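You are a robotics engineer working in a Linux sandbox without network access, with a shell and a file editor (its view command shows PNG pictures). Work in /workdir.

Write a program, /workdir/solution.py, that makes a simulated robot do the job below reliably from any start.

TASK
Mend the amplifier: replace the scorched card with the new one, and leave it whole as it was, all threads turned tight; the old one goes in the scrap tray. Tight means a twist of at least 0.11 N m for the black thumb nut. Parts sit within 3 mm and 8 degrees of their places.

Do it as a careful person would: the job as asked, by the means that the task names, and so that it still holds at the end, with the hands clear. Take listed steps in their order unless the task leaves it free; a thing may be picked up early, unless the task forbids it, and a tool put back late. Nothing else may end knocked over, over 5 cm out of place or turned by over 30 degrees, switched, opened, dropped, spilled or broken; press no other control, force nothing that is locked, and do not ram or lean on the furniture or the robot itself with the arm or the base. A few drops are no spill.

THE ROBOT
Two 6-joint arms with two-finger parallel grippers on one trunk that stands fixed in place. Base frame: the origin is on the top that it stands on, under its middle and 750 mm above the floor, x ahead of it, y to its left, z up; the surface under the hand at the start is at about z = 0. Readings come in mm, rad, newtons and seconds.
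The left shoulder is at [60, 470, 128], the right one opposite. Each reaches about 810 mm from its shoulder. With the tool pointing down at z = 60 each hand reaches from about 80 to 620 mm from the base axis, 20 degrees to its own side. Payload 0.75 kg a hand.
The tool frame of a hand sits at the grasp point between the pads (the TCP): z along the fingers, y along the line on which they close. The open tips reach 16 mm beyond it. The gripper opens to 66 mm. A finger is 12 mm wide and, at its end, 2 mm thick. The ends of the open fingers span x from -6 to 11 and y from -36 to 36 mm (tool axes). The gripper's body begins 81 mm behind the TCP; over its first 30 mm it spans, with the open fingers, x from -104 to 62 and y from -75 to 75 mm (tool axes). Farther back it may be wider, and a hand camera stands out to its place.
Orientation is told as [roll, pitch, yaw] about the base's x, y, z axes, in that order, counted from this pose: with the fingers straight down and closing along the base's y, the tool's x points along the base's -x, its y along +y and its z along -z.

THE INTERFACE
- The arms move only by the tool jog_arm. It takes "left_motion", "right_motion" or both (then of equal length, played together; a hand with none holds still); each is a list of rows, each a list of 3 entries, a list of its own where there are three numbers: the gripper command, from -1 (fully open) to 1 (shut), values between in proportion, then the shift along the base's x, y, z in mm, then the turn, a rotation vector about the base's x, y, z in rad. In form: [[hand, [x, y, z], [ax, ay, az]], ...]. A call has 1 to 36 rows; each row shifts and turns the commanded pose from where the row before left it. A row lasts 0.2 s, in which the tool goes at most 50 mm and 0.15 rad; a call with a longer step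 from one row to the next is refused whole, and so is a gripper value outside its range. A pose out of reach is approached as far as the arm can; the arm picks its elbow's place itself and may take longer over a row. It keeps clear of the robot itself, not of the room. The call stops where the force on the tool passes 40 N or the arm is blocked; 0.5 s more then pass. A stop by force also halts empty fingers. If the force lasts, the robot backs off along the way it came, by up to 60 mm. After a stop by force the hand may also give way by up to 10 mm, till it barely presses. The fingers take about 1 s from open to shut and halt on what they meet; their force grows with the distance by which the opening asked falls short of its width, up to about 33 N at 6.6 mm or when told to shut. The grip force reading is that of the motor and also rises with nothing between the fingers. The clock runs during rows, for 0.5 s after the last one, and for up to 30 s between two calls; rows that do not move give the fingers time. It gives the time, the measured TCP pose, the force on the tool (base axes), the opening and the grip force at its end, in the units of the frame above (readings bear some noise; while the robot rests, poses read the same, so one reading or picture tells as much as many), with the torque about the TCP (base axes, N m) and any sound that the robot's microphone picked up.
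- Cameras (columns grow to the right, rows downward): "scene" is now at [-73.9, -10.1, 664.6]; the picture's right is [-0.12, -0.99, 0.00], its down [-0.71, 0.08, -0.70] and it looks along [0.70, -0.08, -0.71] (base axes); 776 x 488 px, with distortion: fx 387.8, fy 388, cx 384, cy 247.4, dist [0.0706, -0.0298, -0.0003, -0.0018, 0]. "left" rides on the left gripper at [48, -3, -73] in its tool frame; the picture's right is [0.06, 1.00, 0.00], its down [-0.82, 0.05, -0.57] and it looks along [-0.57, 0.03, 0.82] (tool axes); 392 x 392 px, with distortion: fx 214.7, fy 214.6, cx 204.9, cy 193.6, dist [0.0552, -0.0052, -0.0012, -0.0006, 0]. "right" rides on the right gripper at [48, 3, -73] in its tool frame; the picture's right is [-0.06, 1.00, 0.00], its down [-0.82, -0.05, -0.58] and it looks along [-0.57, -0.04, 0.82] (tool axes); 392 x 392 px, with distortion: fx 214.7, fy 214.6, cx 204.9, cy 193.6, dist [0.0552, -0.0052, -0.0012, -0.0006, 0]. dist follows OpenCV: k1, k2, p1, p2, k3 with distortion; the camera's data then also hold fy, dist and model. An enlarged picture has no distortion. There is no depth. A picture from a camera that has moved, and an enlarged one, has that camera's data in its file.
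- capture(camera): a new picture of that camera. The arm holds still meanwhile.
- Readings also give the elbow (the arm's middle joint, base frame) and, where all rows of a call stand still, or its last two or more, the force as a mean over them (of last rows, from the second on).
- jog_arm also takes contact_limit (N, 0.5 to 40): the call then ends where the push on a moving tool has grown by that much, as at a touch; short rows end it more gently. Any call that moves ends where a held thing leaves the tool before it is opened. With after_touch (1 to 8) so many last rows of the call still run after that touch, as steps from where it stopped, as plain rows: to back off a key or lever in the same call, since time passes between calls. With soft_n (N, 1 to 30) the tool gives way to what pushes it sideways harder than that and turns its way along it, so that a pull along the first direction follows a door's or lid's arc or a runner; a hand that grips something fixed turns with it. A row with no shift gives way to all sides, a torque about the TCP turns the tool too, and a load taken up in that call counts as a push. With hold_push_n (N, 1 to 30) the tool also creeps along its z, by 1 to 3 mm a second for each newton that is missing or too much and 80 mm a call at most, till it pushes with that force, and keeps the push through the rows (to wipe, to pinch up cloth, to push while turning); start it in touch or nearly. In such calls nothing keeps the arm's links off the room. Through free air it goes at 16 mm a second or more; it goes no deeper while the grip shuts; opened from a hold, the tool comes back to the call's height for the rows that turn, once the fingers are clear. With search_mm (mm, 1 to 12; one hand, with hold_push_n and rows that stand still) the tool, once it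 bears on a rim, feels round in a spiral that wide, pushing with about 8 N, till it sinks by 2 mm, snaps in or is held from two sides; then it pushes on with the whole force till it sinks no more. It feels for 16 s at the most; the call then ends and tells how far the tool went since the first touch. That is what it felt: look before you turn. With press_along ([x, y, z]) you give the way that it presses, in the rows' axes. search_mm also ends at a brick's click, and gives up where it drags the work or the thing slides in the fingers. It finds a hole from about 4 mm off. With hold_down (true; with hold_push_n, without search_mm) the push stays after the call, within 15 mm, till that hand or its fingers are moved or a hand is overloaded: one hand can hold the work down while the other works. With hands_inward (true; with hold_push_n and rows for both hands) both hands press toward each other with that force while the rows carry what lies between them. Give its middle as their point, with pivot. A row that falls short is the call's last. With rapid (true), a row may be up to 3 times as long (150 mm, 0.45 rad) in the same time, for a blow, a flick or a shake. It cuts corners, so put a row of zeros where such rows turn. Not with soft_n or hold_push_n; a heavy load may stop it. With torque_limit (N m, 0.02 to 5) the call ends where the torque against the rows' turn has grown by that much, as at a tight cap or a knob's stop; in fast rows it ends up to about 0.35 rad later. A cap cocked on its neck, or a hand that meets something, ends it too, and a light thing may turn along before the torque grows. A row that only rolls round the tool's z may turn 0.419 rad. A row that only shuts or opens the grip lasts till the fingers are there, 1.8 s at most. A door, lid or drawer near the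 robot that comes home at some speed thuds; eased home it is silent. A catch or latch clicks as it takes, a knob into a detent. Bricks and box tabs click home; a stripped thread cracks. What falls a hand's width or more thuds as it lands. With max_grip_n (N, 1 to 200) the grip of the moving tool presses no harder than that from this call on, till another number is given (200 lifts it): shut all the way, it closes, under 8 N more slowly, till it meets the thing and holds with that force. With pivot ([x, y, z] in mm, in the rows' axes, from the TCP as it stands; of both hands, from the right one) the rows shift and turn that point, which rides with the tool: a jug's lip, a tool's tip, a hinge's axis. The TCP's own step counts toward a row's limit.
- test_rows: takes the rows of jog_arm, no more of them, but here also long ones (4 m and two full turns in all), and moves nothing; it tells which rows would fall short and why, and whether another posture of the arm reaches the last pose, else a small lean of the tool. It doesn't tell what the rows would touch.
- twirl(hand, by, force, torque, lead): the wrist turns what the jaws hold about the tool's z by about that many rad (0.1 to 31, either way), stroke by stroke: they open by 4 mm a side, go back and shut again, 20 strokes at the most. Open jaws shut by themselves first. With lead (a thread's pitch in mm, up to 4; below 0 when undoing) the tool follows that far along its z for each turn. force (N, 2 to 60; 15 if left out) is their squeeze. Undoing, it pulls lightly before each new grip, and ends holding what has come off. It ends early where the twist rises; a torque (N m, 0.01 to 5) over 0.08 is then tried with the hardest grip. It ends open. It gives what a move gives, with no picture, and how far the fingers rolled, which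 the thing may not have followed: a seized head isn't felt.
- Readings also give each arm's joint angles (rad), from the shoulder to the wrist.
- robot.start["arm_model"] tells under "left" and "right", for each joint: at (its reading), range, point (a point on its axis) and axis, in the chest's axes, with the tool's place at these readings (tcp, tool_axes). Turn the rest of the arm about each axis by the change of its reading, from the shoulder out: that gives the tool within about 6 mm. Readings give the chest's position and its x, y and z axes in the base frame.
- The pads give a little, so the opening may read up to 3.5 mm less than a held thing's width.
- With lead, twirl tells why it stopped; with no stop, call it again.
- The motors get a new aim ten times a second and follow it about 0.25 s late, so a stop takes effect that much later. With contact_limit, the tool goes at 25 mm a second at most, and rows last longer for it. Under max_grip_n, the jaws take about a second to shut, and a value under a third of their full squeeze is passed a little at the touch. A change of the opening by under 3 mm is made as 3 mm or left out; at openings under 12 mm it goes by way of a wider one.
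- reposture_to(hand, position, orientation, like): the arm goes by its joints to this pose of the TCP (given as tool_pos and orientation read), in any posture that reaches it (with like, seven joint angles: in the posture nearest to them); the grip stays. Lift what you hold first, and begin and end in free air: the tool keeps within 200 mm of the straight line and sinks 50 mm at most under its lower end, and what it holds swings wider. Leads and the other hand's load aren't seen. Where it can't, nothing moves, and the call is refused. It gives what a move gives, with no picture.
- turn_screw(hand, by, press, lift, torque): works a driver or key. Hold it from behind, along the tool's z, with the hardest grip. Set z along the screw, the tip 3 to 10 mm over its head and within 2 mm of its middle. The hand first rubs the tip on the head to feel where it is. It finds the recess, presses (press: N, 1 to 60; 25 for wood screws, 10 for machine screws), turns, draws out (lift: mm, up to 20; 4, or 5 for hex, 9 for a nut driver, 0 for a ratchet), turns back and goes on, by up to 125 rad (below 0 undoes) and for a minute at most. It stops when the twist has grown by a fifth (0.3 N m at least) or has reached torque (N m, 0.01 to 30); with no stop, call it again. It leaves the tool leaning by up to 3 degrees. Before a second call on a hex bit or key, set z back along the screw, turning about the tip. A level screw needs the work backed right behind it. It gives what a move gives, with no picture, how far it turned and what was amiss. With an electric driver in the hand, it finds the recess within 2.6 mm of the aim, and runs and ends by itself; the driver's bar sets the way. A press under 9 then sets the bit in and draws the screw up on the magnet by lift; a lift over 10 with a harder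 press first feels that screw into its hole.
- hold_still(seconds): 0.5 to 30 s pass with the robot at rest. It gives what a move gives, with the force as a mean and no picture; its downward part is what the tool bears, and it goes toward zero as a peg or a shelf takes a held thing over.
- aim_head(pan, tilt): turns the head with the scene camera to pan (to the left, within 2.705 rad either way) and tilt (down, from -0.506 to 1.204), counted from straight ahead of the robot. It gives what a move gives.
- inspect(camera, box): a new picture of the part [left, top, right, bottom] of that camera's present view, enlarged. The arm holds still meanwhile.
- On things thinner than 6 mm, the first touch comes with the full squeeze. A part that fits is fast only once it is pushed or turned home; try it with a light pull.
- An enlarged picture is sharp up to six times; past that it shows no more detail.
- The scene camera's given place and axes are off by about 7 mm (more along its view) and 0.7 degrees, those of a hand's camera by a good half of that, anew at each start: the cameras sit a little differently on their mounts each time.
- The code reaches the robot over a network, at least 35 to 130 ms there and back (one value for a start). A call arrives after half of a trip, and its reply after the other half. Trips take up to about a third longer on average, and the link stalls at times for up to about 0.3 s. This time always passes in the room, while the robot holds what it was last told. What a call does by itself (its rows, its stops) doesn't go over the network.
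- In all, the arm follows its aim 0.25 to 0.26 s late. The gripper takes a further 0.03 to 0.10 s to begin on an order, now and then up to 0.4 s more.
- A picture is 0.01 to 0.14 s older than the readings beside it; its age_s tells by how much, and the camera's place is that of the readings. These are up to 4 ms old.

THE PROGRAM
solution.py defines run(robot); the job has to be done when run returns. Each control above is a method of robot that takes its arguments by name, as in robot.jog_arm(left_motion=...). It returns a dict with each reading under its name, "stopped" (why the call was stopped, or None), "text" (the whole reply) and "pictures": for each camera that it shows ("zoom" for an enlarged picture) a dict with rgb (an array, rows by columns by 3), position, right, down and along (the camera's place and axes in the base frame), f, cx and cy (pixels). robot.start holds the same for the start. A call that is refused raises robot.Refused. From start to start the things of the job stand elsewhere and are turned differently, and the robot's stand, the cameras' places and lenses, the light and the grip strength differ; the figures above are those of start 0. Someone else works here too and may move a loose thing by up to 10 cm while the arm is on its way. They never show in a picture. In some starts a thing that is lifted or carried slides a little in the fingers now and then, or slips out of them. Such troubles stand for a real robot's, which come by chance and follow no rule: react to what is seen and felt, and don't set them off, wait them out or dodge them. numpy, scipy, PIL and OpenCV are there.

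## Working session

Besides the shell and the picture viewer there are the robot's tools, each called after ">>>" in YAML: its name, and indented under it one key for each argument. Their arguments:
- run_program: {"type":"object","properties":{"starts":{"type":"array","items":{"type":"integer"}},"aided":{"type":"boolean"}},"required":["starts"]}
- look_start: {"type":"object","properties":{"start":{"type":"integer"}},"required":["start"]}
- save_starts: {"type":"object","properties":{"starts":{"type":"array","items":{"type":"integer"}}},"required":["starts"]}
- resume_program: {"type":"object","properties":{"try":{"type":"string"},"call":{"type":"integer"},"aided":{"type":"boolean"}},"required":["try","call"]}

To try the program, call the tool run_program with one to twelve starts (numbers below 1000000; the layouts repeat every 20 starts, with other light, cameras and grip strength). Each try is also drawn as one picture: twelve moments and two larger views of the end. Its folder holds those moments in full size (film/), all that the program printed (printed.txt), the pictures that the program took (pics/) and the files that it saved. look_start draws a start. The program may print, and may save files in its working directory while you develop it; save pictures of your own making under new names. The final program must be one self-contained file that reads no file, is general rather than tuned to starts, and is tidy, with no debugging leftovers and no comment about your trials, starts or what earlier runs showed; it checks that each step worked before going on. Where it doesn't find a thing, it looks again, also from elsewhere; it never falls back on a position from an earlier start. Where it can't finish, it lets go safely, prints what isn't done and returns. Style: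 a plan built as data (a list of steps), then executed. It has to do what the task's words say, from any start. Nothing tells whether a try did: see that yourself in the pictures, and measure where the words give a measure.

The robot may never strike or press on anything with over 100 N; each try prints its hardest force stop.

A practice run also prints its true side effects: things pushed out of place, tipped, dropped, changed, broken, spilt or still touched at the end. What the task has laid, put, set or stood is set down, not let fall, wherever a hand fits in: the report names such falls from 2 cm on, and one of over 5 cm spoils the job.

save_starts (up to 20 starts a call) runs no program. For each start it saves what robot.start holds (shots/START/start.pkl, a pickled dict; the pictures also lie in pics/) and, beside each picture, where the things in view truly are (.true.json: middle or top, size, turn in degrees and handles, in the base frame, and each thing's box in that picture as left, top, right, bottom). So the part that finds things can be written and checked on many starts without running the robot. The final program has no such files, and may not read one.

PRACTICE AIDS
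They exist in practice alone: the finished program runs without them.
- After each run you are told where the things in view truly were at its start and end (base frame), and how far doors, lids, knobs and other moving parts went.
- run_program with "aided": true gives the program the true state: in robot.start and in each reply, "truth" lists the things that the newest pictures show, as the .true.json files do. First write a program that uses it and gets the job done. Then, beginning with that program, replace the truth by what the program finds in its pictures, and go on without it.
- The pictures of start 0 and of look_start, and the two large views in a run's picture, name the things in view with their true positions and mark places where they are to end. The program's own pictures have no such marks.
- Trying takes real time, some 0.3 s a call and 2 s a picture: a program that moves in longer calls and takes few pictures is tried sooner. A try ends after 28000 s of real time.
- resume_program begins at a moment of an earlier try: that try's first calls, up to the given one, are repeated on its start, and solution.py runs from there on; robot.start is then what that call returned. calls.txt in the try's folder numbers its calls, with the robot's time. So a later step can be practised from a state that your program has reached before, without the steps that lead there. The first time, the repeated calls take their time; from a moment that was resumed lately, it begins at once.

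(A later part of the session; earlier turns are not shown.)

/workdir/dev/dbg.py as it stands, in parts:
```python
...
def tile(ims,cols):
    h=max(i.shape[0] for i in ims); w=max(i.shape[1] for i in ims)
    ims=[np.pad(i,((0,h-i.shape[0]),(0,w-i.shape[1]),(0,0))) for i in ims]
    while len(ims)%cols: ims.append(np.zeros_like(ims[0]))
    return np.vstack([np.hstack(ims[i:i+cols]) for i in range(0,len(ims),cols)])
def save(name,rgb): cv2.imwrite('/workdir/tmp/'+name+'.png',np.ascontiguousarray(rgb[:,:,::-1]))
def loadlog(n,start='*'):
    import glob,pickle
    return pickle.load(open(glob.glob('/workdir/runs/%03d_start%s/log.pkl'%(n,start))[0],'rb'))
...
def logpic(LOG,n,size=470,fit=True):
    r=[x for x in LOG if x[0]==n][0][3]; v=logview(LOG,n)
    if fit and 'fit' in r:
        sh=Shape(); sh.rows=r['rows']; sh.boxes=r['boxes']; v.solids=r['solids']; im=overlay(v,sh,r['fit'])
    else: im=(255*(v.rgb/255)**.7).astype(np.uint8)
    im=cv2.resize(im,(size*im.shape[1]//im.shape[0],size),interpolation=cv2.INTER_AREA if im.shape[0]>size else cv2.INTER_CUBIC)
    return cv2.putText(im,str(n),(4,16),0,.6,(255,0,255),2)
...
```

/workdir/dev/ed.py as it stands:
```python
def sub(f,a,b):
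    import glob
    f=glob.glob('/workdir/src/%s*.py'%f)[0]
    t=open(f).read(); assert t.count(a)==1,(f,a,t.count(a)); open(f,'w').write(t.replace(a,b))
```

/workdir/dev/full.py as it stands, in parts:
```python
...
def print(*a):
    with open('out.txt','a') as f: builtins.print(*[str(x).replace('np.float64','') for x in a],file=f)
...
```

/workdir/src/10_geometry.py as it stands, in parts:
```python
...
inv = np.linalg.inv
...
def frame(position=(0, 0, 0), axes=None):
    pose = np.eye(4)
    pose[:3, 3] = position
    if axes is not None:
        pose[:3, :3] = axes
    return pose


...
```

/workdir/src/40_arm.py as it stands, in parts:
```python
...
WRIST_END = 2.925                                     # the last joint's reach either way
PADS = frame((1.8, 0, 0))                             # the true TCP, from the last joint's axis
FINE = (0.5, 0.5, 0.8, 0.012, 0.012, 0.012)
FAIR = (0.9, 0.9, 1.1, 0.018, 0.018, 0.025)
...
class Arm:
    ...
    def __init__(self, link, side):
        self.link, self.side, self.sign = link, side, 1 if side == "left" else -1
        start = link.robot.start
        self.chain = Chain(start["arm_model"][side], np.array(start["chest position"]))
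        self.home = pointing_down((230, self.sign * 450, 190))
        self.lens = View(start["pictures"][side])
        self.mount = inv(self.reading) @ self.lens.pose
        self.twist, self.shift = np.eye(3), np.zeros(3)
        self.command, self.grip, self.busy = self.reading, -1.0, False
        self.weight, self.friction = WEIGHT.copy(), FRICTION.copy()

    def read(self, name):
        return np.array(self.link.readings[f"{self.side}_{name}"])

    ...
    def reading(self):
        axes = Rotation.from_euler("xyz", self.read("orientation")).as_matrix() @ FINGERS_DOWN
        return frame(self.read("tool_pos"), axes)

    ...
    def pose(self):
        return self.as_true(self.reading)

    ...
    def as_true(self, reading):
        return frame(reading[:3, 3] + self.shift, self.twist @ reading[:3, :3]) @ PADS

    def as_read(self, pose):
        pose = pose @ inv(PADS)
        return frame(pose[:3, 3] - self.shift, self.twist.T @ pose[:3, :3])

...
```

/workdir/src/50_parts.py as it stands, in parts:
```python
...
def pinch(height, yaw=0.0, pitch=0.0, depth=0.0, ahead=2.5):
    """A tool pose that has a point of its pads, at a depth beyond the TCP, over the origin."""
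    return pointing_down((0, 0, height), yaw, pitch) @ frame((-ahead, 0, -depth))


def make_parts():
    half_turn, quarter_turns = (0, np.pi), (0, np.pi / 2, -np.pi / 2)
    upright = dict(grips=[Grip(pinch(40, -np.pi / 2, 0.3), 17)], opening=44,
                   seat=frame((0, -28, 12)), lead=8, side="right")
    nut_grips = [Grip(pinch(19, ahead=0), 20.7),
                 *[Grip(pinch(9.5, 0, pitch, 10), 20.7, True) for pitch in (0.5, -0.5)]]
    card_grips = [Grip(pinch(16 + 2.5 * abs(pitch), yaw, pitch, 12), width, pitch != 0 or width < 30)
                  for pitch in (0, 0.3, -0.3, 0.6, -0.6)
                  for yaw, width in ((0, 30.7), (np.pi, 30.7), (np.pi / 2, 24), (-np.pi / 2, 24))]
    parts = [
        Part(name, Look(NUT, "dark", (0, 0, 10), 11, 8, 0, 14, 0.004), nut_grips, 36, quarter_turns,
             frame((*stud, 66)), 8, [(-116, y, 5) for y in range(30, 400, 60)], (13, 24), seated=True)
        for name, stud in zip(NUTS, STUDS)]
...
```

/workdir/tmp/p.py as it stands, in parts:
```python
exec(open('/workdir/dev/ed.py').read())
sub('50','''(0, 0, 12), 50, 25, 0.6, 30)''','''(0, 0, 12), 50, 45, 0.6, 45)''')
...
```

```bash
cd /workdir && cat src/70_plan* && cat dev/mk.py dev/full.py dev/env.py dev/ed.py dev/sec.sh && ls dev runs | head -150
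```

```text
# ---------------------------------------------------------------------- plan

class Step(NamedTuple):
    words: str
    action: object
    part: str = None


PLAN = [
    Step("find the amplifier", Job.get_ready),
    *[step for nut in NUTS for step in (Step(f"undo the {nut}", Job.unscrew, nut),
                                        Step(f"put the {nut} aside", Job.put_aside, nut))],
    Step("lift off the lid", Job.lift_off, "lid"),
    Step("put the lid aside", Job.put_aside, "lid"),
    Step("lift off the retainer bar", Job.lift_off, "bar"),
    Step("put the retainer bar aside", Job.put_aside, "bar"),
    Step("pull out the scorched card", Job.pull_out, "scorched card"),
    Step("put the scorched card in the scrap tray", Job.scrap, "scorched card"),
    Step("plug in the new card", Job.plug_in, "new card"),
    Step("put the retainer bar on", Job.put_on, "bar"),
    Step("put the lid on", Job.put_on, "lid"),
    *[step for nut in NUTS for step in (Step(f"start the {nut}", Job.start_thread, nut),
                                        Step(f"tighten the {nut}", Job.tighten, nut))],
    Step("stand clear and look the amplifier over", Job.stand_clear),
]
ATTEMPTS = 5


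def perform(job, step, troubles):
    """Tries a step until it has worked; returns whether it has."""
    for attempt in range(ATTEMPTS):
        try:
            if attempt:
                job.recover()
            step.action(job, *[job.parts[step.part]] if step.part else [])
            return True
        except troubles as trouble:
            print(f"Trouble while trying to {step.words}: {trouble}")
    return False


def run(robot):
    job, troubles = Job(robot), (Trouble, robot.Refused, ValueError, IndexError)
    for done, step in enumerate(PLAN):
        if not perform(job, step, troubles):
            print("Not done:", "; ".join(step.words for step in PLAN[done:]))
            try:
                job.give_up()
            except troubles as trouble:
                print("The hands could not be cleared:", trouble)
            return
    print("The amplifier is mended.")
# usage: mk.py [extra.py|-] [run step]   -> solution.py (dev build);  mk.py final -> clean build
import sys,glob,pickle,zlib,base64
txt=''.join(open(f).read() for f in sorted(glob.glob('/workdir/src/*.py')))
if sys.argv[1:]!=['final']:
    if len(sys.argv)>2:
        d=glob.glob('/workdir/runs/%s*'%sys.argv[2])[0]
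        st=pickle.load(open(d+'/states.pkl','rb'))[int(sys.argv[3])]
        txt+='STATE=%r\n'%base64.b64encode(zlib.compress(st))
        print('resume',d.split('/')[-1],'call',pickle.loads(st)['calls'])
    txt+=open('/workdir/dev/full.py').read()
    if len(sys.argv)>1 and sys.argv[1]!='-': txt+=open(sys.argv[1]).read()
compile(txt,'s','exec')
open('/workdir/solution.py','w').write(txt)
import pickle, builtins, base64, zlib, time, traceback
def print(*a):
    with open('out.txt','a') as f: builtins.print(*[str(x).replace('np.float64','') for x in a],file=f)
np.set_printoptions(precision=1,suppress=True,linewidth=200)
LOG=[]; OFFSET=0; STATES={}; STATE=globals().get('STATE'); T0=time.time(); JOB=[None]
def ncalls(): return OFFSET+len(LOG)
_call=Link.call
def _logged(self,control,**kw):
    try: r=_call(self,control,**kw)
    except Exception as e:
        print(ncalls(),'REFUSED',control,e); raise
    LOG.append((ncalls()+1,control,kw,dict(r),{k:v for k,v in self.readings.items() if k not in('pictures','truth','text','arm_model')}))
    if r.get('stopped'): print(ncalls(),'STOPPED',r['stopped'][:70])
    if r.get('heard'): print(ncalls(),'SOUND',r['heard'])
    return r
Link.call=_logged
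_view=Arm.view
def _view2(self,*a):
    v=_view(self,*a); LOG[-1][3].update(cam=v.pose.copy(),mount=self.mount.copy(),gap=self.gap,side=self.side); return v
Arm.view=_view2
_ov=Hands.overview
def _ov2(self,*a):
    v=_ov(self,*a); LOG[-1][3].update(eye=v.pose.copy()); return v
Hands.overview=_ov2
DEG=np.array([1,1,1,57.3,57.3,57.3])
_locate=locate
def locate(views,shape,expected,doubt,pivot=(0,0,0),count=3):
    f=_locate(views,shape,expected,doubt,pivot,count)
    import sys; who=sys._getframe(1); name=who.f_code.co_name
    if name=='sight': name=sys._getframe(2).f_code.co_name+':'+who.f_locals['part'].name
    LOG[-1][3].update(fit=f.pose,expected=expected,doubt=doubt,pivot=pivot,rows=shape.rows,boxes=shape.boxes,solids=views[0].solids,who=name)
    print(ncalls(),' ',name,round(f.matched),'%.2f'%f.share,difference(expected,f.pose,pivot)*DEG); return f
_rec=recognise; _good=is_good; FITS=[]
def is_good(f,l): FITS.append('%d/%.2f'%(f.matched,f.share)); return _good(f,l)
def recognise(view,look,near,radius,count=3,up=2.5):
    FITS.clear(); r=_rec(view,look,near,radius,count,up)
    print(ncalls(),'  recognise',look.tone,' '.join(FITS[:5]),[(p[:3,3],round(np.degrees(yaw_of(p)))) for p in r[:1]],'near',near[:3,3]); return r
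def truth(name,near=None):
    T=JOB[0].link.readings.get('truth',[]); key={'new':'new card','lyi':'new card','sco':'scorched','lid':'lid','bar':'bar','scr':'scrap tray'}.get(name[:3],'nut')
    T=[t for t in T if key in t['name'] and 'centre' in t]
    if near is not None: T=sorted(T,key=lambda t:norm(np.array(t['centre'])-near))[:1]
    return ' '.join('%s y%d t%d'%(np.array(t['centre']),t['yaw'],t['tilt']) for t in T)
def say(a,t=''):
    j=JOB[0]; h=[p for p in j.parts.values() if p.side==a.side and p.held is not None]
    print(ncalls(),t,a.side[0],a.pose[:3,3],'q6 %.2f'%a.joints[5],'gap',a.gap,'F',a.read('force'),*(['est',(a.pose@h[0].held)[:3,3],'true',truth(h[0].name,a.pose[:3,3])] if h else []))
def traced(cls,name,fn):
    f=getattr(cls,name)
    def g(self,*a,**k):
        r=f(self,*a,**k); fn(self,r,*a,**k); return r
    setattr(cls,name,g)
traced(Arm,'push',lambda s,r,g,F:say(s,'  push %.0f amp %s'%(F[2],[(t['centre'],t['tilt']) for t in s.link.readings.get('truth',[]) if 'bench' in t['name']])))
traced(Arm,'rub',lambda s,r,*a:say(s,'  rub'))
traced(Arm,'settle',lambda s,r,*a,**k:say(s,'  settle %.1f'%r))
traced(Arm,'move',lambda s,r,g,pace=25,free=True:None if free else say(s,'  move to z %.1f'%g[2,3]))
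traced(Hands,'close_on',lambda s,r,p,*a:say(s.arms[p.side],'  grip'))
_plain=is_plain
def is_plain(view,pose,hx,hy):
    r=_plain(view,pose,hx,hy)
    if not r: print(ncalls(),'  not plain',pose[:3,3])
    return r
FIELDS=('side','seated','place','held','rise')
def dump_state(job,tag):
    arms={s:({k:v for k,v in vars(a).items() if k not in('link','chain','lens')},vars(a.chain)) for s,a in job.arms.items()}
    def lens(v): return None if v is None else dict(focal=v.focal,centre=v.centre,dist=v.dist,pose=v.pose,shape=v.rgb.shape)
    STATES[tag]=pickle.dumps(dict(calls=ncalls(),step=tag,arms=arms,lens={s:lens(a.lens) for s,a in job.arms.items()},head=lens(job.head),amp=job.amp,
        parts={n:dict({k:getattr(p,k) for k in FIELDS},grip=p.grip and tuple(p.grip)) for n,p in job.parts.items()},readings={k:v for k,v in job.link.readings.items() if k not in('pictures','text','arm_model')}))
    pickle.dump(STATES,open('states.pkl','wb'))
def load_state(robot):
    global OFFSET
    s=pickle.loads(zlib.decompress(base64.b64decode(STATE))); OFFSET=s['calls']
    def lens(d):
        v=object.__new__(View); vars(v).update(d); v.rgb=np.zeros(d['shape']); return v
    job=object.__new__(Job); job.link=Link(robot); job.link.readings=s['readings']; job.amp=s['amp']; job.head=lens(s['head']); job.arms={}; job.parts=make_parts()
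    for side,(av,cv) in s['arms'].items():
        a=object.__new__(Arm); vars(a).update(av); a.link=job.link; a.chain=object.__new__(Chain); vars(a.chain).update(cv); a.lens=lens(s['lens'][side]); job.arms[side]=a
    for n,d in s['parts'].items():
        p=job.parts[n]; vars(p).update(d); p.grip=Grip(*d['grip']) if d.get('grip') else p.grips[0]
    for a in job.arms.values(): a.busy=False
    return job,s['step']
def run(robot):
    job,first=load_state(robot) if STATE else (Job(robot),0); JOB[0]=job; troubles=(Trouble,robot.Refused)
    try:
        for k,step in enumerate(globals().get('DEVPLAN',PLAN)):
            if k<first: continue
            if k>=globals().get('LAST',99): break
            if k: dump_state(job,k)
            print('== %d %s | call %d t %.0f real %.0f'%(k,step.words,ncalls(),job.link.readings['time_s'],time.time()-T0))
            if not perform(job,step,troubles):
                print('GAVE UP'); builtins.print('GAVE UP at',step.words); job.give_up(); return
        print('== END call %d t %.0f real %.0f'%(ncalls(),job.link.readings['time_s'],time.time()-T0))
    except Exception:
        print(traceback.format_exc()); raise
    finally:
        pickle.dump((robot.start,LOG),open('log.pkl','wb'))

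_send=Arm.send
def _send2(self,rows,**o):
    r=_send(self,rows,**o)
    if o: print(ncalls(),'  roll',len(rows),o,'q6 %.2f'%self.joints[5],'M',self.read('moment')[2],'stop' if r else '',truth('nut',self.pose[:3,3]))
    return r
Arm.send=_send2
import glob as _g
for _f in sorted(_g.glob('/workdir/src/*.py'))+['/workdir/dev/dbg.py']:
    exec(compile(open(_f).read(),_f,'exec'))
def sub(f,a,b):
    import glob
    f=glob.glob('/workdir/src/%s*.py'%f)[0]
    t=open(f).read(); assert t.count(a)==1,(f,a,t.count(a)); open(f,'w').write(t.replace(a,b))
# usage: sec.sh run start from to   -> out.txt from step "from" up to step "to"
awk -v a=$3 -v b=$4 '/^== [0-9]/{s=$2} s>=a && s<b' runs/$1_start$2/out.txt | grep -v "move to z 2[01][0-9]\.\|move to z 15[0-9]\." | sed 's/  */ /g; s/\[ /[/g; s/ \]/]/g' | cut -c1-${W:-175}
dev:
an.py
arm0.py
base.py
dbg.py
dev.py
drift.py
e1.py
e10.py
e11.py
e12.py
e13.py
e2.py
e3.py
e4.py
e5.py
e6.py
e7.py
e8.py
e9.py
ed.py
env.py
fit0.py
full.py
kin.py
mk.py
mont.py
proto.py
r1.py
sec.sh
thr.py
thr2.py
x1.py

runs:
002_start5
003_start5
004_start5
005_start5
005_start6
005_start7
006_start5
007_start5
007_start6
008_start5
009_start5
010_start5
011_start5
012_start5
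013_start0
013_start1
013_start15
013_start3
013_start5
013_start9
014_start5
015_start5
016_start17
016_start5
016_start6
016_start7
017_start17
017_start5
017_start6
017_start7
018_start0
018_start12
018_start15
018_start16
019_start0
019_start1
019_start15
019_start16
019_start5
019_start9
020_start15
021_start15
022_start15
023_start0
023_start12
023_start15
023_start16
023_start2
023_start3
023_start5
023_start9
024_start0
024_start1
024_start10
024_start11
024_start14
024_start15
024_start2
024_start4
024_start6
024_start7
024_start8
024_start9
```

```bash
cd /workdir && cp -r src tmp/src_024 && cat > /tmp/f1.py <<'EOF'
exec(open('/workdir/dev/ed.py').read())
sub('40','''PADS = frame((1.8, 0, 0))                             # the true TCP, from the last joint's axis
''','')
sub('40','''self.twist @ reading[:3, :3]) @ PADS''','''self.twist @ reading[:3, :3])''')
sub('40','''        pose = pose @ inv(PADS)
        return frame(pose[:3, 3] - self.shift''','''        return frame(pose[:3, 3] - self.shift''')
sub('40','''        pose = pose @ inv(PADS)
        self.twist''','''        self.twist''')
sub('50','pinch(19, ahead=0)','pinch(19, ahead=1)')
EOF
python3 /tmp/f1.py && diff tmp/src_023/50_parts.py src/50_parts.py | head -60; bash dev/sec.sh 024 6 9 11 | head -90
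```

```text
0a1,2
> 
> 
2a5,13
> NUTS = ("front left nut", "rear left nut", "front right nut", "rear right nut")
> 
> 
> class Grip(NamedTuple):
>     pose: np.ndarray              # of the tool, in the part's frame
>     width: float                  # the fingers' gap on the part
>     makeshift: bool = False       # it only serves to fetch the part from an awkward place
> 
> 
8,10c19,20
<     grips: list                   # tool poses in its own frame, the best first
<     width: float = 0              # the fingers' gap on it
<     opening: float = 0            # the gap with which they go round it
---
>     grips: list                   # the one for its seat comes first
>     opening: float = 0            # the gap with which the fingers go round it
18c28,30
<     place: np.ndarray = None      # where that hand last knew it to stand loose, as read
---
>     rise: float = 0               # how far above its seat it stands on its thread
>     place: np.ndarray = None      # where its hand last knew it to stand loose, as read
>     grip: Grip = None             # how its hand has taken it
25a38,42
>     @property
>     def stand(self):
>         """Its pose in the amplifier's frame while it is seated."""
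>         return shifted(self.seat, Z * self.rise)
> 
27,29c44,46
< def pinch(height, yaw=0.0, pitch=0.0, depth=0.0):
<     """A grip whose pads, at a depth beyond the TCP, have their middle over the origin."""
<     return pointing_down((0, 0, height), yaw, pitch) @ frame((-2.5, 0, -depth))
---
> def pinch(height, yaw=0.0, pitch=0.0, depth=0.0, ahead=2.5):
>     """A tool pose that has a point of its pads, at a depth beyond the TCP, over the origin."""
>     return pointing_down((0, 0, height), yaw, pitch) @ frame((-ahead, 0, -depth))
33,35c50,57
<     socket, half_turn = frame((0, -28, 12)), (0, np.pi)
<     upright = dict(grips=[pinch(40, -np.pi / 2, 0.3)], width=17, opening=44, seat=socket, lead=8,
<                    side="right")
---
>     half_turn, quarter_turns = (0, np.pi), (0, np.pi / 2, -np.pi / 2)
>     upright = dict(grips=[Grip(pinch(40, -np.pi / 2, 0.3), 17)], opening=44,
>                    seat=frame((0, -28, 12)), lead=8, side="right")
>     nut_grips = [Grip(pinch(19, ahead=1), 20.7),
>                  *[Grip(pinch(9.5, 0, pitch, 10), 20.7, True) for pitch in (0.5, -0.5)]]
>     card_grips = [Grip(pinch(16 + 2.5 * abs(pitch), yaw, pitch, 12), width, pitch != 0 or width < 30)
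>                   for pitch in (0, 0.3, -0.3, 0.6, -0.6)
>                   for yaw, width in ((0, 30.7), (np.pi, 30.7), (np.pi / 2, 24), (-np.pi / 2, 24))]
37,38c59
<         Part(name, Look(NUT, "dark", (0, 0, 10), 11, 8, 0, 14, 0.004),
<              [pointing_down((1, 0, 19))], 20.7, 36, (0, np.pi / 2, -np.pi / 2),
---
>         Part(name, Look(NUT, "dark", (0, 0, 10), 11, 8, 0, 14, 0.004), nut_grips, 36, quarter_turns,
42c63
<         Part("lid", Look(LID, "blue", (0, 0, 3), 80, 50, np.pi / 2, 60), [pinch(25)], 13.5, 36,
== 9 lift off the lid | call 115 t 325 real 1290
119 fix 193 0.94 [-2.4 -2.2 0.1 -0. -0.6 0.4]
121 fix 146 0.92 [-0.2 0.2 0.1 -0. -0. -0.2]
123 settle 1.4 l [325.7 24.5 86.9] q6 -1.00 gap 36.2 F [6. -9.8 1.1]
124 grip l [325.1 25.4 86.2] q6 -1.00 gap 13.4 F [-5.3 9.6 0.6] est [323.6 24.1 63.] true [336. 21. 76.] y-90 t0
125 move to z 105.2 l [324.5 25.6 101.7] q6 -1.00 gap 13.4 F [1. -1.8 -7.2] est [323. 24.4 78.5] true [336. 22. 91.] y-90 t0
== 10 put the lid aside | call 125 t 341 real 1336
127 STOPPED stopped in row 4 (left hand): the held thing left the tool; the comman
Trouble while trying to put the lid aside: stopped in row 4 (left hand): the held thing left the tool; the commanded pose is now the measured one
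137 relocate 61 0.09 [-57.9 1.1 -3.5 0.2 0.4 -3.9]
139 recognise blue 31/0.09 [] near [247.8 78.4 4.]
141 recognise blue 180/0.51 37/0.10 [(array([364.7, 40.9, 10.3]), -2)] near [345. 214. 4.]
142 recognise blue 125/0.41 36/0.10 [] near [514. 82.7 4.]
143 recognise blue 40/0.13 23/0.06 [] near [346.6 424. 4.]
144 recognise blue 19/0.05 16/0.04 [] near [124.9 195.6 4.]
145 recognise blue 177/0.48 97/0.26 [] near [342.8 -76. 4.]
146 recognise blue 43/0.12 9/0.03 [] near [122.8 -74.3 4.]
147 recognise blue 47/0.13 [] near [515.9 322.7 4.]
149 recognise blue 37/0.13 31/0.11 [] near [454. 73.1 4.]
151 recognise blue 55/0.19 49/0.17 [] near [453.1 -46.9 4.]
153 recognise blue 31/0.10 20/0.06 [] near [405.1 223.5 4.]
155 recognise blue 8/0.04 [] near [255. 214.7 4.]
157 recognise blue 10/0.04 [] near [326.2 364.1 4.]
159 recognise blue 30/0.10 [] near [183.9 65.2 4.]
161 recognise blue 10/0.03 [] near [182.9 -64.8 4.]
163 recognise blue 5/0.02 6/0.02 [] near [84.9 195.9 4.]
Trouble while trying to put the lid aside: the lid is nowhere to be seen
165 move to z 189.8 l [74.6 197.7 189.6] q6 -1.47 gap 36.0 F [0.8 -0.6 -4.6]
166 move to z 189.6 l [74.6 197.7 189.9] q6 -1.47 gap 36.0 F [-0.1 -0.3 0.7]
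173 relocate 67 0.10 [-55.7 0.7 -2.9 0.1 -0. -5.8]
175 recognise blue 24/0.07 [] near [247.8 78.4 4.]
177 recognise blue 180/0.51 36/0.10 [(array([364.7, 40.8, 10.3]), -2)] near [345. 214. 4.]
178 recognise blue 125/0.41 34/0.09 [] near [514. 82.7 4.]
179 recognise blue 40/0.13 22/0.06 [] near [346.6 424. 4.]
180 recognise blue 45/0.12 19/0.05 15/0.04 [] near [124.9 195.6 4.]
181 recognise blue 177/0.48 96/0.26 [] near [342.8 -76. 4.]
182 recognise blue 43/0.12 6/0.02 [] near [122.8 -74.3 4.]
183 recognise blue 47/0.13 [] near [515.9 322.7 4.]
185 recognise blue 38/0.14 32/0.11 [] near [454. 73.1 4.]
187 recognise blue 59/0.21 58/0.21 [] near [453.1 -46.9 4.]
189 recognise blue 31/0.10 17/0.06 [] near [405.1 223.5 4.]
191 recognise blue 14/0.05 [] near [255. 214.7 4.]
193 recognise blue 10/0.04 [] near [326.2 364.1 4.]
195 recognise blue 30/0.10 [] near [183.9 65.2 4.]
197 recognise blue 16/0.05 [] near [182.9 -64.8 4.]
199 recognise blue 7/0.03 4/0.02 [] near [84.9 195.9 4.]
Trouble while trying to put the lid aside: the lid is nowhere to be seen
201 move to z 190.0 l [75. 197.6 189.1] q6 -1.47 gap 36.0 F [-0.4 -1. -4.7]
202 move to z 189.1 l [75. 197.2 189.3] q6 -1.47 gap 36.0 F [1.1 -2.6 1.2]
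209 relocate 61 0.09 [-58.4 1.3 -2.8 0.1 0.3 -3.7]
211 recognise blue 23/0.06 [] near [247.8 78.4 4.]
213 recognise blue 180/0.50 36/0.10 [(array([364.8, 40.9, 10.2]), -2)] near [345. 214. 4.]
214 recognise blue 125/0.41 39/0.11 [] near [514. 82.7 4.]
215 recognise blue 43/0.12 22/0.06 [] near [346.6 424. 4.]
216 recognise blue 42/0.11 17/0.05 15/0.04 [] near [124.9 195.6 4.]
217 recognise blue 176/0.47 97/0.26 [] near [342.8 -76. 4.]
218 recognise blue 43/0.12 6/0.02 [] near [122.8 -74.3 4.]
219 recognise blue 46/0.12 [] near [515.9 322.7 4.]
221 recognise blue 39/0.14 33/0.12 [] near [454. 73.1 4.]
223 recognise blue 57/0.20 56/0.20 [] near [453.1 -46.9 4.]
225 recognise blue 27/0.08 21/0.07 [] near [405.1 223.5 4.]
227 recognise blue 10/0.04 [] near [255. 214.7 4.]
229 recognise blue 9/0.03 [] near [326.2 364.1 4.]
231 recognise blue 34/0.11 [] near [183.9 65.2 4.]
233 recognise blue 13/0.04 [] near [182.9 -64.8 4.]
235 recognise blue 5/0.02 5/0.02 [] near [84.9 195.9 4.]
Trouble while trying to put the lid aside: the lid is nowhere to be seen
237 move to z 189.8 l [74.1 196.6 191.] q6 -1.47 gap 36.0 F [-2.1 -1.3 -4.3]
238 move to z 191.0 l [74.1 196.9 191.2] q6 -1.47 gap 36.0 F [-1.1 2.1 -1.4]
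245 relocate 54 0.08 [-57.3 1.4 -3.7 0.1 0.4 -4.2]
247 recognise blue 44/0.14 [] near [247.8 78.4 4.]
249 recognise blue 180/0.51 37/0.10 [(array([364.7, 40.8, 10.3]), -2)] near [345. 214. 4.]
250 recognise blue 125/0.41 37/0.10 [] near [514. 82.7 4.]
251 recognise blue 39/0.13 22/0.06 [] near [346.6 424. 4.]
252 recognise blue 47/0.13 19/0.05 14/0.04 [] near [124.9 195.6 4.]
253 recognise blue 177/0.48 94/0.25 [] near [342.8 -76. 4.]
254 recognise blue 43/0.12 9/0.03 [] near [122.8 -74.3 4.]
255 recognise blue 47/0.13 [] near [515.9 322.7 4.]
257 recognise blue 35/0.13 33/0.12 [] near [454. 73.1 4.]
259 recognise blue 55/0.19 53/0.19 [] near [453.1 -46.9 4.]
261 recognise blue 32/0.10 22/0.07 [] near [405.1 223.5 4.]
263 recognise blue 10/0.04 [] near [255. 214.7 4.]
265 recognise blue 10/0.04 [] near [326.2 364.1 4.]
267 recognise blue 21/0.07 [] near [183.9 65.2 4.]
269 recognise blue 10/0.04 [] near [182.9 -64.8 4.]
271 recognise blue 5/0.02 4/0.02 [] near [84.9 195.9 4.]
Trouble while trying to put the lid aside: the lid is nowhere to be seen
GAVE UP
273 move to z 188.4 l [76.2 197. 187.4] q6 -1.47 gap 36.0 F [-0.8 1.3 -4.7]
274 move to z 187.4 l [76.2 196.7 187.5] q6 -1.47 gap 36.0 F [0.9 1. -2.3]
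```

```bash
cd /workdir && cat dev/dbg.py; bash dev/sec.sh 024 8 25 28 | tail -30; bash dev/sec.sh 024 2 7 9 | head -30
```

```text
import pickle
def overlay(view,shape,pose,k=2,reach=2.5):
    im=cv2.resize((255*(view.rgb/255)**0.7).astype(np.uint8),None,fx=k,fy=k,interpolation=cv2.INTER_CUBIC)
    return draw(im,view,shape,pose,k,reach)
def draw(im,view,shape,pose,k=2,reach=2.5):
    g=np.sqrt(view.focal[0]/215)
    P,tg,n,tr=find_edges(view,shape,pose,reach*g)
    if len(P):
        uv=view.project(carry(pose,P)); miss=np.sum((tg-uv)*n,1)
        for p,m,t in zip(uv,miss,tr):
            cv2.circle(im,tuple(np.round((p+.5)*k-.5).astype(int)),1,(0,255,0) if t>.3 and abs(m)<.8*g else (255,0,0) if t>.3 else (255,0,255),-1)
    return im
def tile(ims,cols):
    h=max(i.shape[0] for i in ims); w=max(i.shape[1] for i in ims)
    ims=[np.pad(i,((0,h-i.shape[0]),(0,w-i.shape[1]),(0,0))) for i in ims]
    while len(ims)%cols: ims.append(np.zeros_like(ims[0]))
    return np.vstack([np.hstack(ims[i:i+cols]) for i in range(0,len(ims),cols)])
def save(name,rgb): cv2.imwrite('/workdir/tmp/'+name+'.png',np.ascontiguousarray(rgb[:,:,::-1]))
def loadlog(n,start='*'):
    import glob,pickle
    return pickle.load(open(glob.glob('/workdir/runs/%03d_start%s/log.pkl'%(n,start))[0],'rb'))
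np.set_printoptions(precision=2,suppress=True,linewidth=200)
def toolread(rd,h): return frame(rd[h+'_tool_pos'],Rotation.from_euler('xyz',rd[h+'_orientation']).as_matrix()@FINGERS_DOWN)
def logview(LOG,n):
    row=[r for r in LOG if r[0]==n][0]; r=row[3]; v=View(list(r['pictures'].values())[0])
    if 'cam' in r:
        v.pose=r['cam']; v.mount=r['mount']; v.gap=r['gap']
        for side in (-1, 1):
            c=finger_corners(r['gap'],side); v.hide(carry(inv(r['mount']),[*c,c[-1]+side*90*Y,c[0]+side*90*Y]),round(v.focal[0]/90))
    return v
def rect(v,pose,x0,x1,y0,y1,z,s=5,step=10,g=.8):
    """pose: thing in camera frame. picture: +x up, +y left"""
    Xs,Ys=np.meshgrid(np.arange(x1,x0,-1/s),np.arange(y1,y0,-1/s),indexing='ij')
    uv=v.project(carry(pose,np.dstack([Xs,Ys,np.full(Xs.shape,z)]))).astype(np.float32)
    im=cv2.remap((255*(v.rgb/255)**g).astype(np.uint8),uv[...,0],uv[...,1],cv2.INTER_CUBIC)
    for x in range(int(np.ceil(x0/step))*step,int(x1)+1,step):
        r=int(round((x1-x)*s)); cv2.putText(im,str(x),(2,r+4),0,0.35,(255,0,255),1)
        for y in range(int(np.ceil(y0/step))*step,int(y1)+1,step): cv2.drawMarker(im,(int(round((y1-y)*s)),r),(255,0,255),cv2.MARKER_CROSS,3)
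    for y in range(int(np.ceil(y0/step))*step,int(y1)+1,step): cv2.putText(im,str(y),(int(round((y1-y)*s))-10,10),0,0.35,(255,0,255),1)
    return im
def bundle(groups,poses,fn,params,free,reaches=(6,5,4,3,3,2.5),doubt=(3,3,3,.03,.03,.03),pivot=(0,0,40),pd=3.):
    """groups: list of lists of views sharing a camera pose; poses: thing in camera frame"""
    params=dict(params); p0=dict(params); poses=[p.copy() for p in poses]; e0=[p.copy() for p in poses]; pivot=np.array(pivot,float); n=len(free)
    for reach in reaches:
        sh=fn(**params); P0=sh.arrays[0]
        dP=[]
        for k in free:
            q=dict(params); q[k]+=1e-3; Pk=fn(**q).arrays[0]
            dP.append((Pk-P0)/1e-3 if Pk.shape==P0.shape else -(fn(**dict(params,**{k:params[k]-1e-3})).arrays[0]-P0)/1e-3)
        dP=np.array(dP).reshape(n,len(P0),3); key={tuple(np.round(p,6)):i for i,p in enumerate(P0)}
        N=n+6*len(poses); H=np.zeros((N,N)); g=np.zeros(N); tot=vis=0
        for i,(vs,pose) in enumerate(zip(groups,poses)):
            sl=slice(n+6*i,n+6*i+6); S=np.diag(1/np.square(doubt)); H[sl,sl]+=S; g[sl]-=S@difference(e0[i],pose,pivot)
            for v in vs:
                gr=np.sqrt(v.focal[0]/215); P,tg,nr,tr=find_edges(v,sh,pose,reach*gr)
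                if not len(P): continue
                idx=[key[tuple(np.round(p,6))] for p in P]; loc=carry(pose,P); uv=v.project(loc); miss=np.sum((tg-uv)*nr,1)
                s=np.stack([np.sum((v.project(loc+.01*ax)-uv)*nr,1) for ax in pose[:3,:3].T],1)*100
                Jm=np.zeros((len(P),N)); Jm[:,sl]=np.c_[s,np.cross(P-pivot,s)]; Jm[:,:n]=np.einsum('kij,ij->ik',dP[:,idx],s)
                w=tr/(1+(miss/(.3*reach*gr))**2)**2; tot+=w.sum(); vis+=len(P); w=w/(.7*gr)**2
                H+=Jm.T@(Jm*w[:,None]); g+=Jm.T@(w*miss)
        H[:n,:n]+=np.eye(n)/pd**2; g[:n]-=np.array([params[k]-p0[k] for k in free])/pd**2
        d=np.linalg.solve(H,g)
        for k,x in zip(free,d): params[k]+=x
        poses=[nudged(p,d[n+6*i:n+6*i+6],pivot) for i,p in enumerate(poses)]
    sd=np.sqrt(np.diag(inv(H)))
    print('share %.2f'%(tot/vis),'  '.join('%s=%.2f(%.2f)'%(k,params[k],s) for k,s in zip(free,sd)))
    return params,poses
def logpic(LOG,n,size=470,fit=True):
    r=[x for x in LOG if x[0]==n][0][3]; v=logview(LOG,n)
    if fit and 'fit' in r:
        sh=Shape(); sh.rows=r['rows']; sh.boxes=r['boxes']; v.solids=r['solids']; im=overlay(v,sh,r['fit'])
    else: im=(255*(v.rgb/255)**.7).astype(np.uint8)
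    im=cv2.resize(im,(size*im.shape[1]//im.shape[0],size),interpolation=cv2.INTER_AREA if im.shape[0]>size else cv2.INTER_CUBIC)
    return cv2.putText(im,str(n),(4,16),0,.6,(255,0,255),2)
def logrows(LOG,a,b,side):
    for n,c,kw,r,rd in LOG:
        if a<=n<=b and c=='jog_arm':
            m=kw.get(side+'_motion'); 
            if m: print(n,len(m),'shift',np.sum([x[1] for x in m],0).round(1),'turn',np.degrees(np.sum([x[2] for x in m],0)).round(1),'pos',rd[side+'_tool_pos'],np.degrees(rd[side+'_orientation']).round(1),'F',rd[side+'_force'],rd[side+'_finger_gap'])
def joint_log(st,LOG,side,a,b):
    ch=Chain(st['arm_model'][side],np.array(st['chest position'])); cmd=None; last=None
    for n,c,kw,r,rd in LOG:
        if c=='reposture_to' and kw['hand']==side: cmd=frame(kw['position'],Rotation.from_euler('xyz',kw['orientation']).as_matrix()@FINGERS_DOWN)
        m=kw.get(side+'_motion')
        if m and cmd is not None:
            for x in m: cmd=frame(cmd[:3,3]+x[1],turn(x[2])@cmd[:3,:3])
            q=ch.inverse(toolread(rd,side),np.array(rd[side+'_joint angles'])[JOINTS]*ch.signs); e=ch.inverse(cmd,q)-q
            if a<=n<=b: print(n,len(m),'t',rd['time_s'],'dq',((q-last)*1e3).round(0),'cmd-q',(e*1e3).round(0),'F',rd[side+'_force'],r['stopped'] or '')
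            last=q
517 settle 0.9 r [388.7 -60.3 86.5] q6 -2.93 gap 36.3 F [-0.3 0.2 3.6]
518 grip r [389.5 -61.4 86.4] q6 -2.93 gap 20.5 F [1.1 2.3 0.1] est [389. -60.8 68.1] true [378. -61. 77.] y85 t0
519 roll 15 {'torque_limit': 0.06} q6 2.91 M 0.1 [375. -63. 76.] y114 t0
521 roll 14 {'torque_limit': 0.06} q6 2.91 M 0.08 [375. -63. 76.] y144 t0
523 roll 14 {'torque_limit': 0.06} q6 2.91 M 0.1 [375. -63. 75.] y174 t0
525 roll 14 {'torque_limit': 0.06} q6 2.91 M 0.1 [375. -63. 74.] y-155 t0
527 roll 14 {'torque_limit': 0.06} q6 2.91 M 0.1 [375. -63. 74.] y-126 t0
529 STOPPED stopped in row 26 (right hand): the torque grew by the amount asked; t
529 roll 35 {'torque_limit': 0.06} q6 1.32 M -0.24 stop [375. -63. 73.] y-4 t0
531 STOPPED stopped in row 11 (right hand): the torque grew by the amount asked; t
531 roll 17 {'torque_limit': 0.14} q6 0.40 M -0.3 stop [375. -63. 73.] y-11 t0
535 fix 118 0.78 [-2.6 -2.2 -0.5 -0.1 0.1 -1.1]
536 check_seat:rear right nut 32 0.68 [-0.2 0.2 0.4 -0. -0. 0.]
== 26 stand clear and look the amplifier over | call 536 t 1099 real 4343
538 relocate 179 0.33 [-20.7 -0.1 2. -2.5 -0.4 -0.7]
Trouble while trying to stand clear and look the amplifier over: the amplifier doesn't look whole
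547 relocate 174 0.32 [-21.2 -0. 1.2 -1.6 -0.8 -1.]
548 relocate 182 0.33 [-21.5 -0. 0.7 -0.9 -0.7 -1.2]
Trouble while trying to stand clear and look the amplifier over: the amplifier doesn't look whole
557 relocate 178 0.32 [-20.8 -0.1 2.1 -2.5 -0.5 -0.7]
558 relocate 181 0.33 [-21.5 -0. 0.8 -1. -1. -1.2]
Trouble while trying to stand clear and look the amplifier over: the amplifier doesn't look whole
567 relocate 174 0.32 [-20.9 -0.1 1.9 -2.2 -1. -0.8]
568 relocate 176 0.32 [-21.1 -0. 1.2 -1.6 -1. -1.]
Trouble while trying to stand clear and look the amplifier over: the amplifier doesn't look whole
577 relocate 173 0.32 [-21. -0. 1.6 -2.1 -1. -0.8]
578 relocate 183 0.33 [-21.5 0. 0.8 -1. -0.7 -1.2]
Trouble while trying to stand clear and look the amplifier over: the amplifier doesn't look whole
GAVE UP
587 relocate 174 0.32 [-21.1 -0. 1.4 -1.8 -1. -0.9]
== 7 undo the rear right nut | call 90 t 248 real 967
Trouble while trying to undo the rear right nut: a place is out of reach
97 move to z 70.2 r [222.4 43.4 69.5] q6 1.24 gap 36.4 F [1. 1.5 -5.1]
101 relocate 394 0.95 [-2.9 2.4 -0.1 0. 0.2 1.]
Trouble while trying to undo the rear right nut: a place is out of reach
111 relocate 394 0.95 [0.2 -0. 0. 0. 0.2 -0.]
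Trouble while trying to undo the rear right nut: a place is out of reach
121 relocate 394 0.95 [0.2 -0. -0.1 0. 0.1 -0.]
Trouble while trying to undo the rear right nut: a place is out of reach
131 relocate 394 0.96 [0.1 -0. -0. 0. 0.2 -0.]
Trouble while trying to undo the rear right nut: a place is out of reach
GAVE UP
141 relocate 393 0.95 [0.2 0. -0.1 0. 0.1 0.]
```

```bash
cd /workdir && cat > /tmp/a.py <<'EOF'
exec(open('/workdir/dev/env.py').read())
st,L=loadlog(24,8)
ims=[logpic(L,538,600)]
st6,L6=loadlog(24,6)
ims+= [logpic(L6,137,600), logpic(L6,139,600,False)]
save('a',tile(ims,3))
for n,c,kw,r,rd in L6:
    if n in (126,127,128,137): print(n,c,r.get('text','')[:600]); 
for t in [x for x in L6 if x[0]==137][0][3]['truth']: print(t)
EOF
python3 /tmp/a.py
```

```text
126 capture taken
127 jog_arm time_s: 343.2
left_tool_pos: [262.1, 72.5, 129.3]
left_orientation: [0.028, -0.037, -0.042]
left_force: [-1.9, 3.4, -1.4]
left_moment: [-0.08, -0.03, 0.0]
left_finger_gap: 0.0
left_grip_force: 24.0
left_joint angles: [1.121, 0.333, 0.0, 1.45, -0.045, 1.367, 1.089]
left_elbow: [126.9, 331.0, 392.0]
right_tool_pos: [248.5, -452.5, 197.2]
right_orientation: [-0.014, -0.005, 0.007]
right_force: [2.3, 0.7, 1.5]
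right_moment: [0.03, 0.16, -0.05]
right_finger_gap: 36.2
right_grip_force: 0.1
right_joint angles: [0.108, -0.567, 0.0, 2.192, -0.014, 1.515, 0.099]
right_elbow: [-49.9, -481.8, 413.0]
left 
128 jog_arm time_s: 344.8
left_tool_pos: [262.2, 71.7, 129.4]
left_orientation: [0.024, -0.037, -0.041]
left_force: [0.3, -1.6, 0.2]
left_mean force: [-0.36, 0.51, 0.17]
left_moment: [0.07, -0.03, 0.01]
left_finger_gap: 36.0
left_grip_force: 0.2
left_joint angles: [1.121, 0.333, 0.0, 1.45, -0.044, 1.363, 1.089]
left_elbow: [126.9, 331.0, 392.0]
right_tool_pos: [248.2, -452.5, 197.2]
right_orientation: [-0.014, -0.003, 0.007]
right_force: [0.6, -0.7, 1.2]
right_mean force: [0.6, -0.25, 0.27]
right_moment: [0.05, -0.06, 0.02]
right_finger_gap: 36.2
right_grip_force: 0.1
right_joint angles: [0.108, -0.567, 0
137 inspect 2.08 times; it has an f, cx and cy of its own
{'name': 'amplifier lid', 'centre': [335.0, 23.0, 87.0], 'size': [190.0, 130.0, 25.0], 'yaw': -90.0, 'tilt': 0, 'foot_top_z': [74.0, 99.0]}
{'name': 'new card', 'centre': [295.0, 248.0, 14.0], 'size': [66.0, 18.0, 38.0], 'yaw': 7.0, 'tilt': 90, 'foot_top_z': [5.0, 23.0]}
{'name': 'black thumb nut', 'centre': [225.0, 50.0, 12.0], 'size': [22.0, 22.0, 14.0], 'yaw': -41.0, 'tilt': 0, 'foot_top_z': [5.0, 19.0]}
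{'name': 'black thumb nut', 'centre': [224.0, 114.0, 12.0], 'size': [22.0, 22.0, 14.0], 'yaw': -39.0, 'tilt': 0, 'foot_top_z': [5.0, 19.0]}
{'name': 'black thumb nut', 'centre': [224.0, -9.0, 12.0], 'size': [22.0, 22.0, 14.0], 'yaw': -159.0, 'tilt': 0, 'foot_top_z': [5.0, 19.0]}
{'name': 'black thumb nut', 'centre': [221.0, -68.0, 12.0], 'size': [22.0, 22.0, 14.0], 'yaw': -136.0, 'tilt': 0, 'foot_top_z': [5.0, 19.0]}
{'name': 'scrap', 'top': [390.0, -250.0, 9.0], 'size': [124.0, 94.0], 'yaw': -90.0}
{'name': 'scrap tray', 'centre': [390.0, -250.0, 16.0], 'size': [130.0, 100.0, 22.0], 'yaw': -90.0, 'tilt': 0, 'foot_top_z': [5.0, 27.0]}
{'name': 'team t-shirt', 'centre': [602.0, 262.0, 44.0], 'corners': [[535.0, 118.0, 7.0], [710.0, 191.0, 10.0], [665.0, 338.0, 61.0], [513.0, 333.0, 3.0]], 'top_z': 145.0, 'own_corners': [[509.0, 255.0, 3.0], [612.0, 281.0, 2.0], [521.0, 138.0, 12.0], [534.0, 322.0, 1.0]], 'lies_open': 0.12, 'neck': [711.0, 231.0, 4.0]}
```

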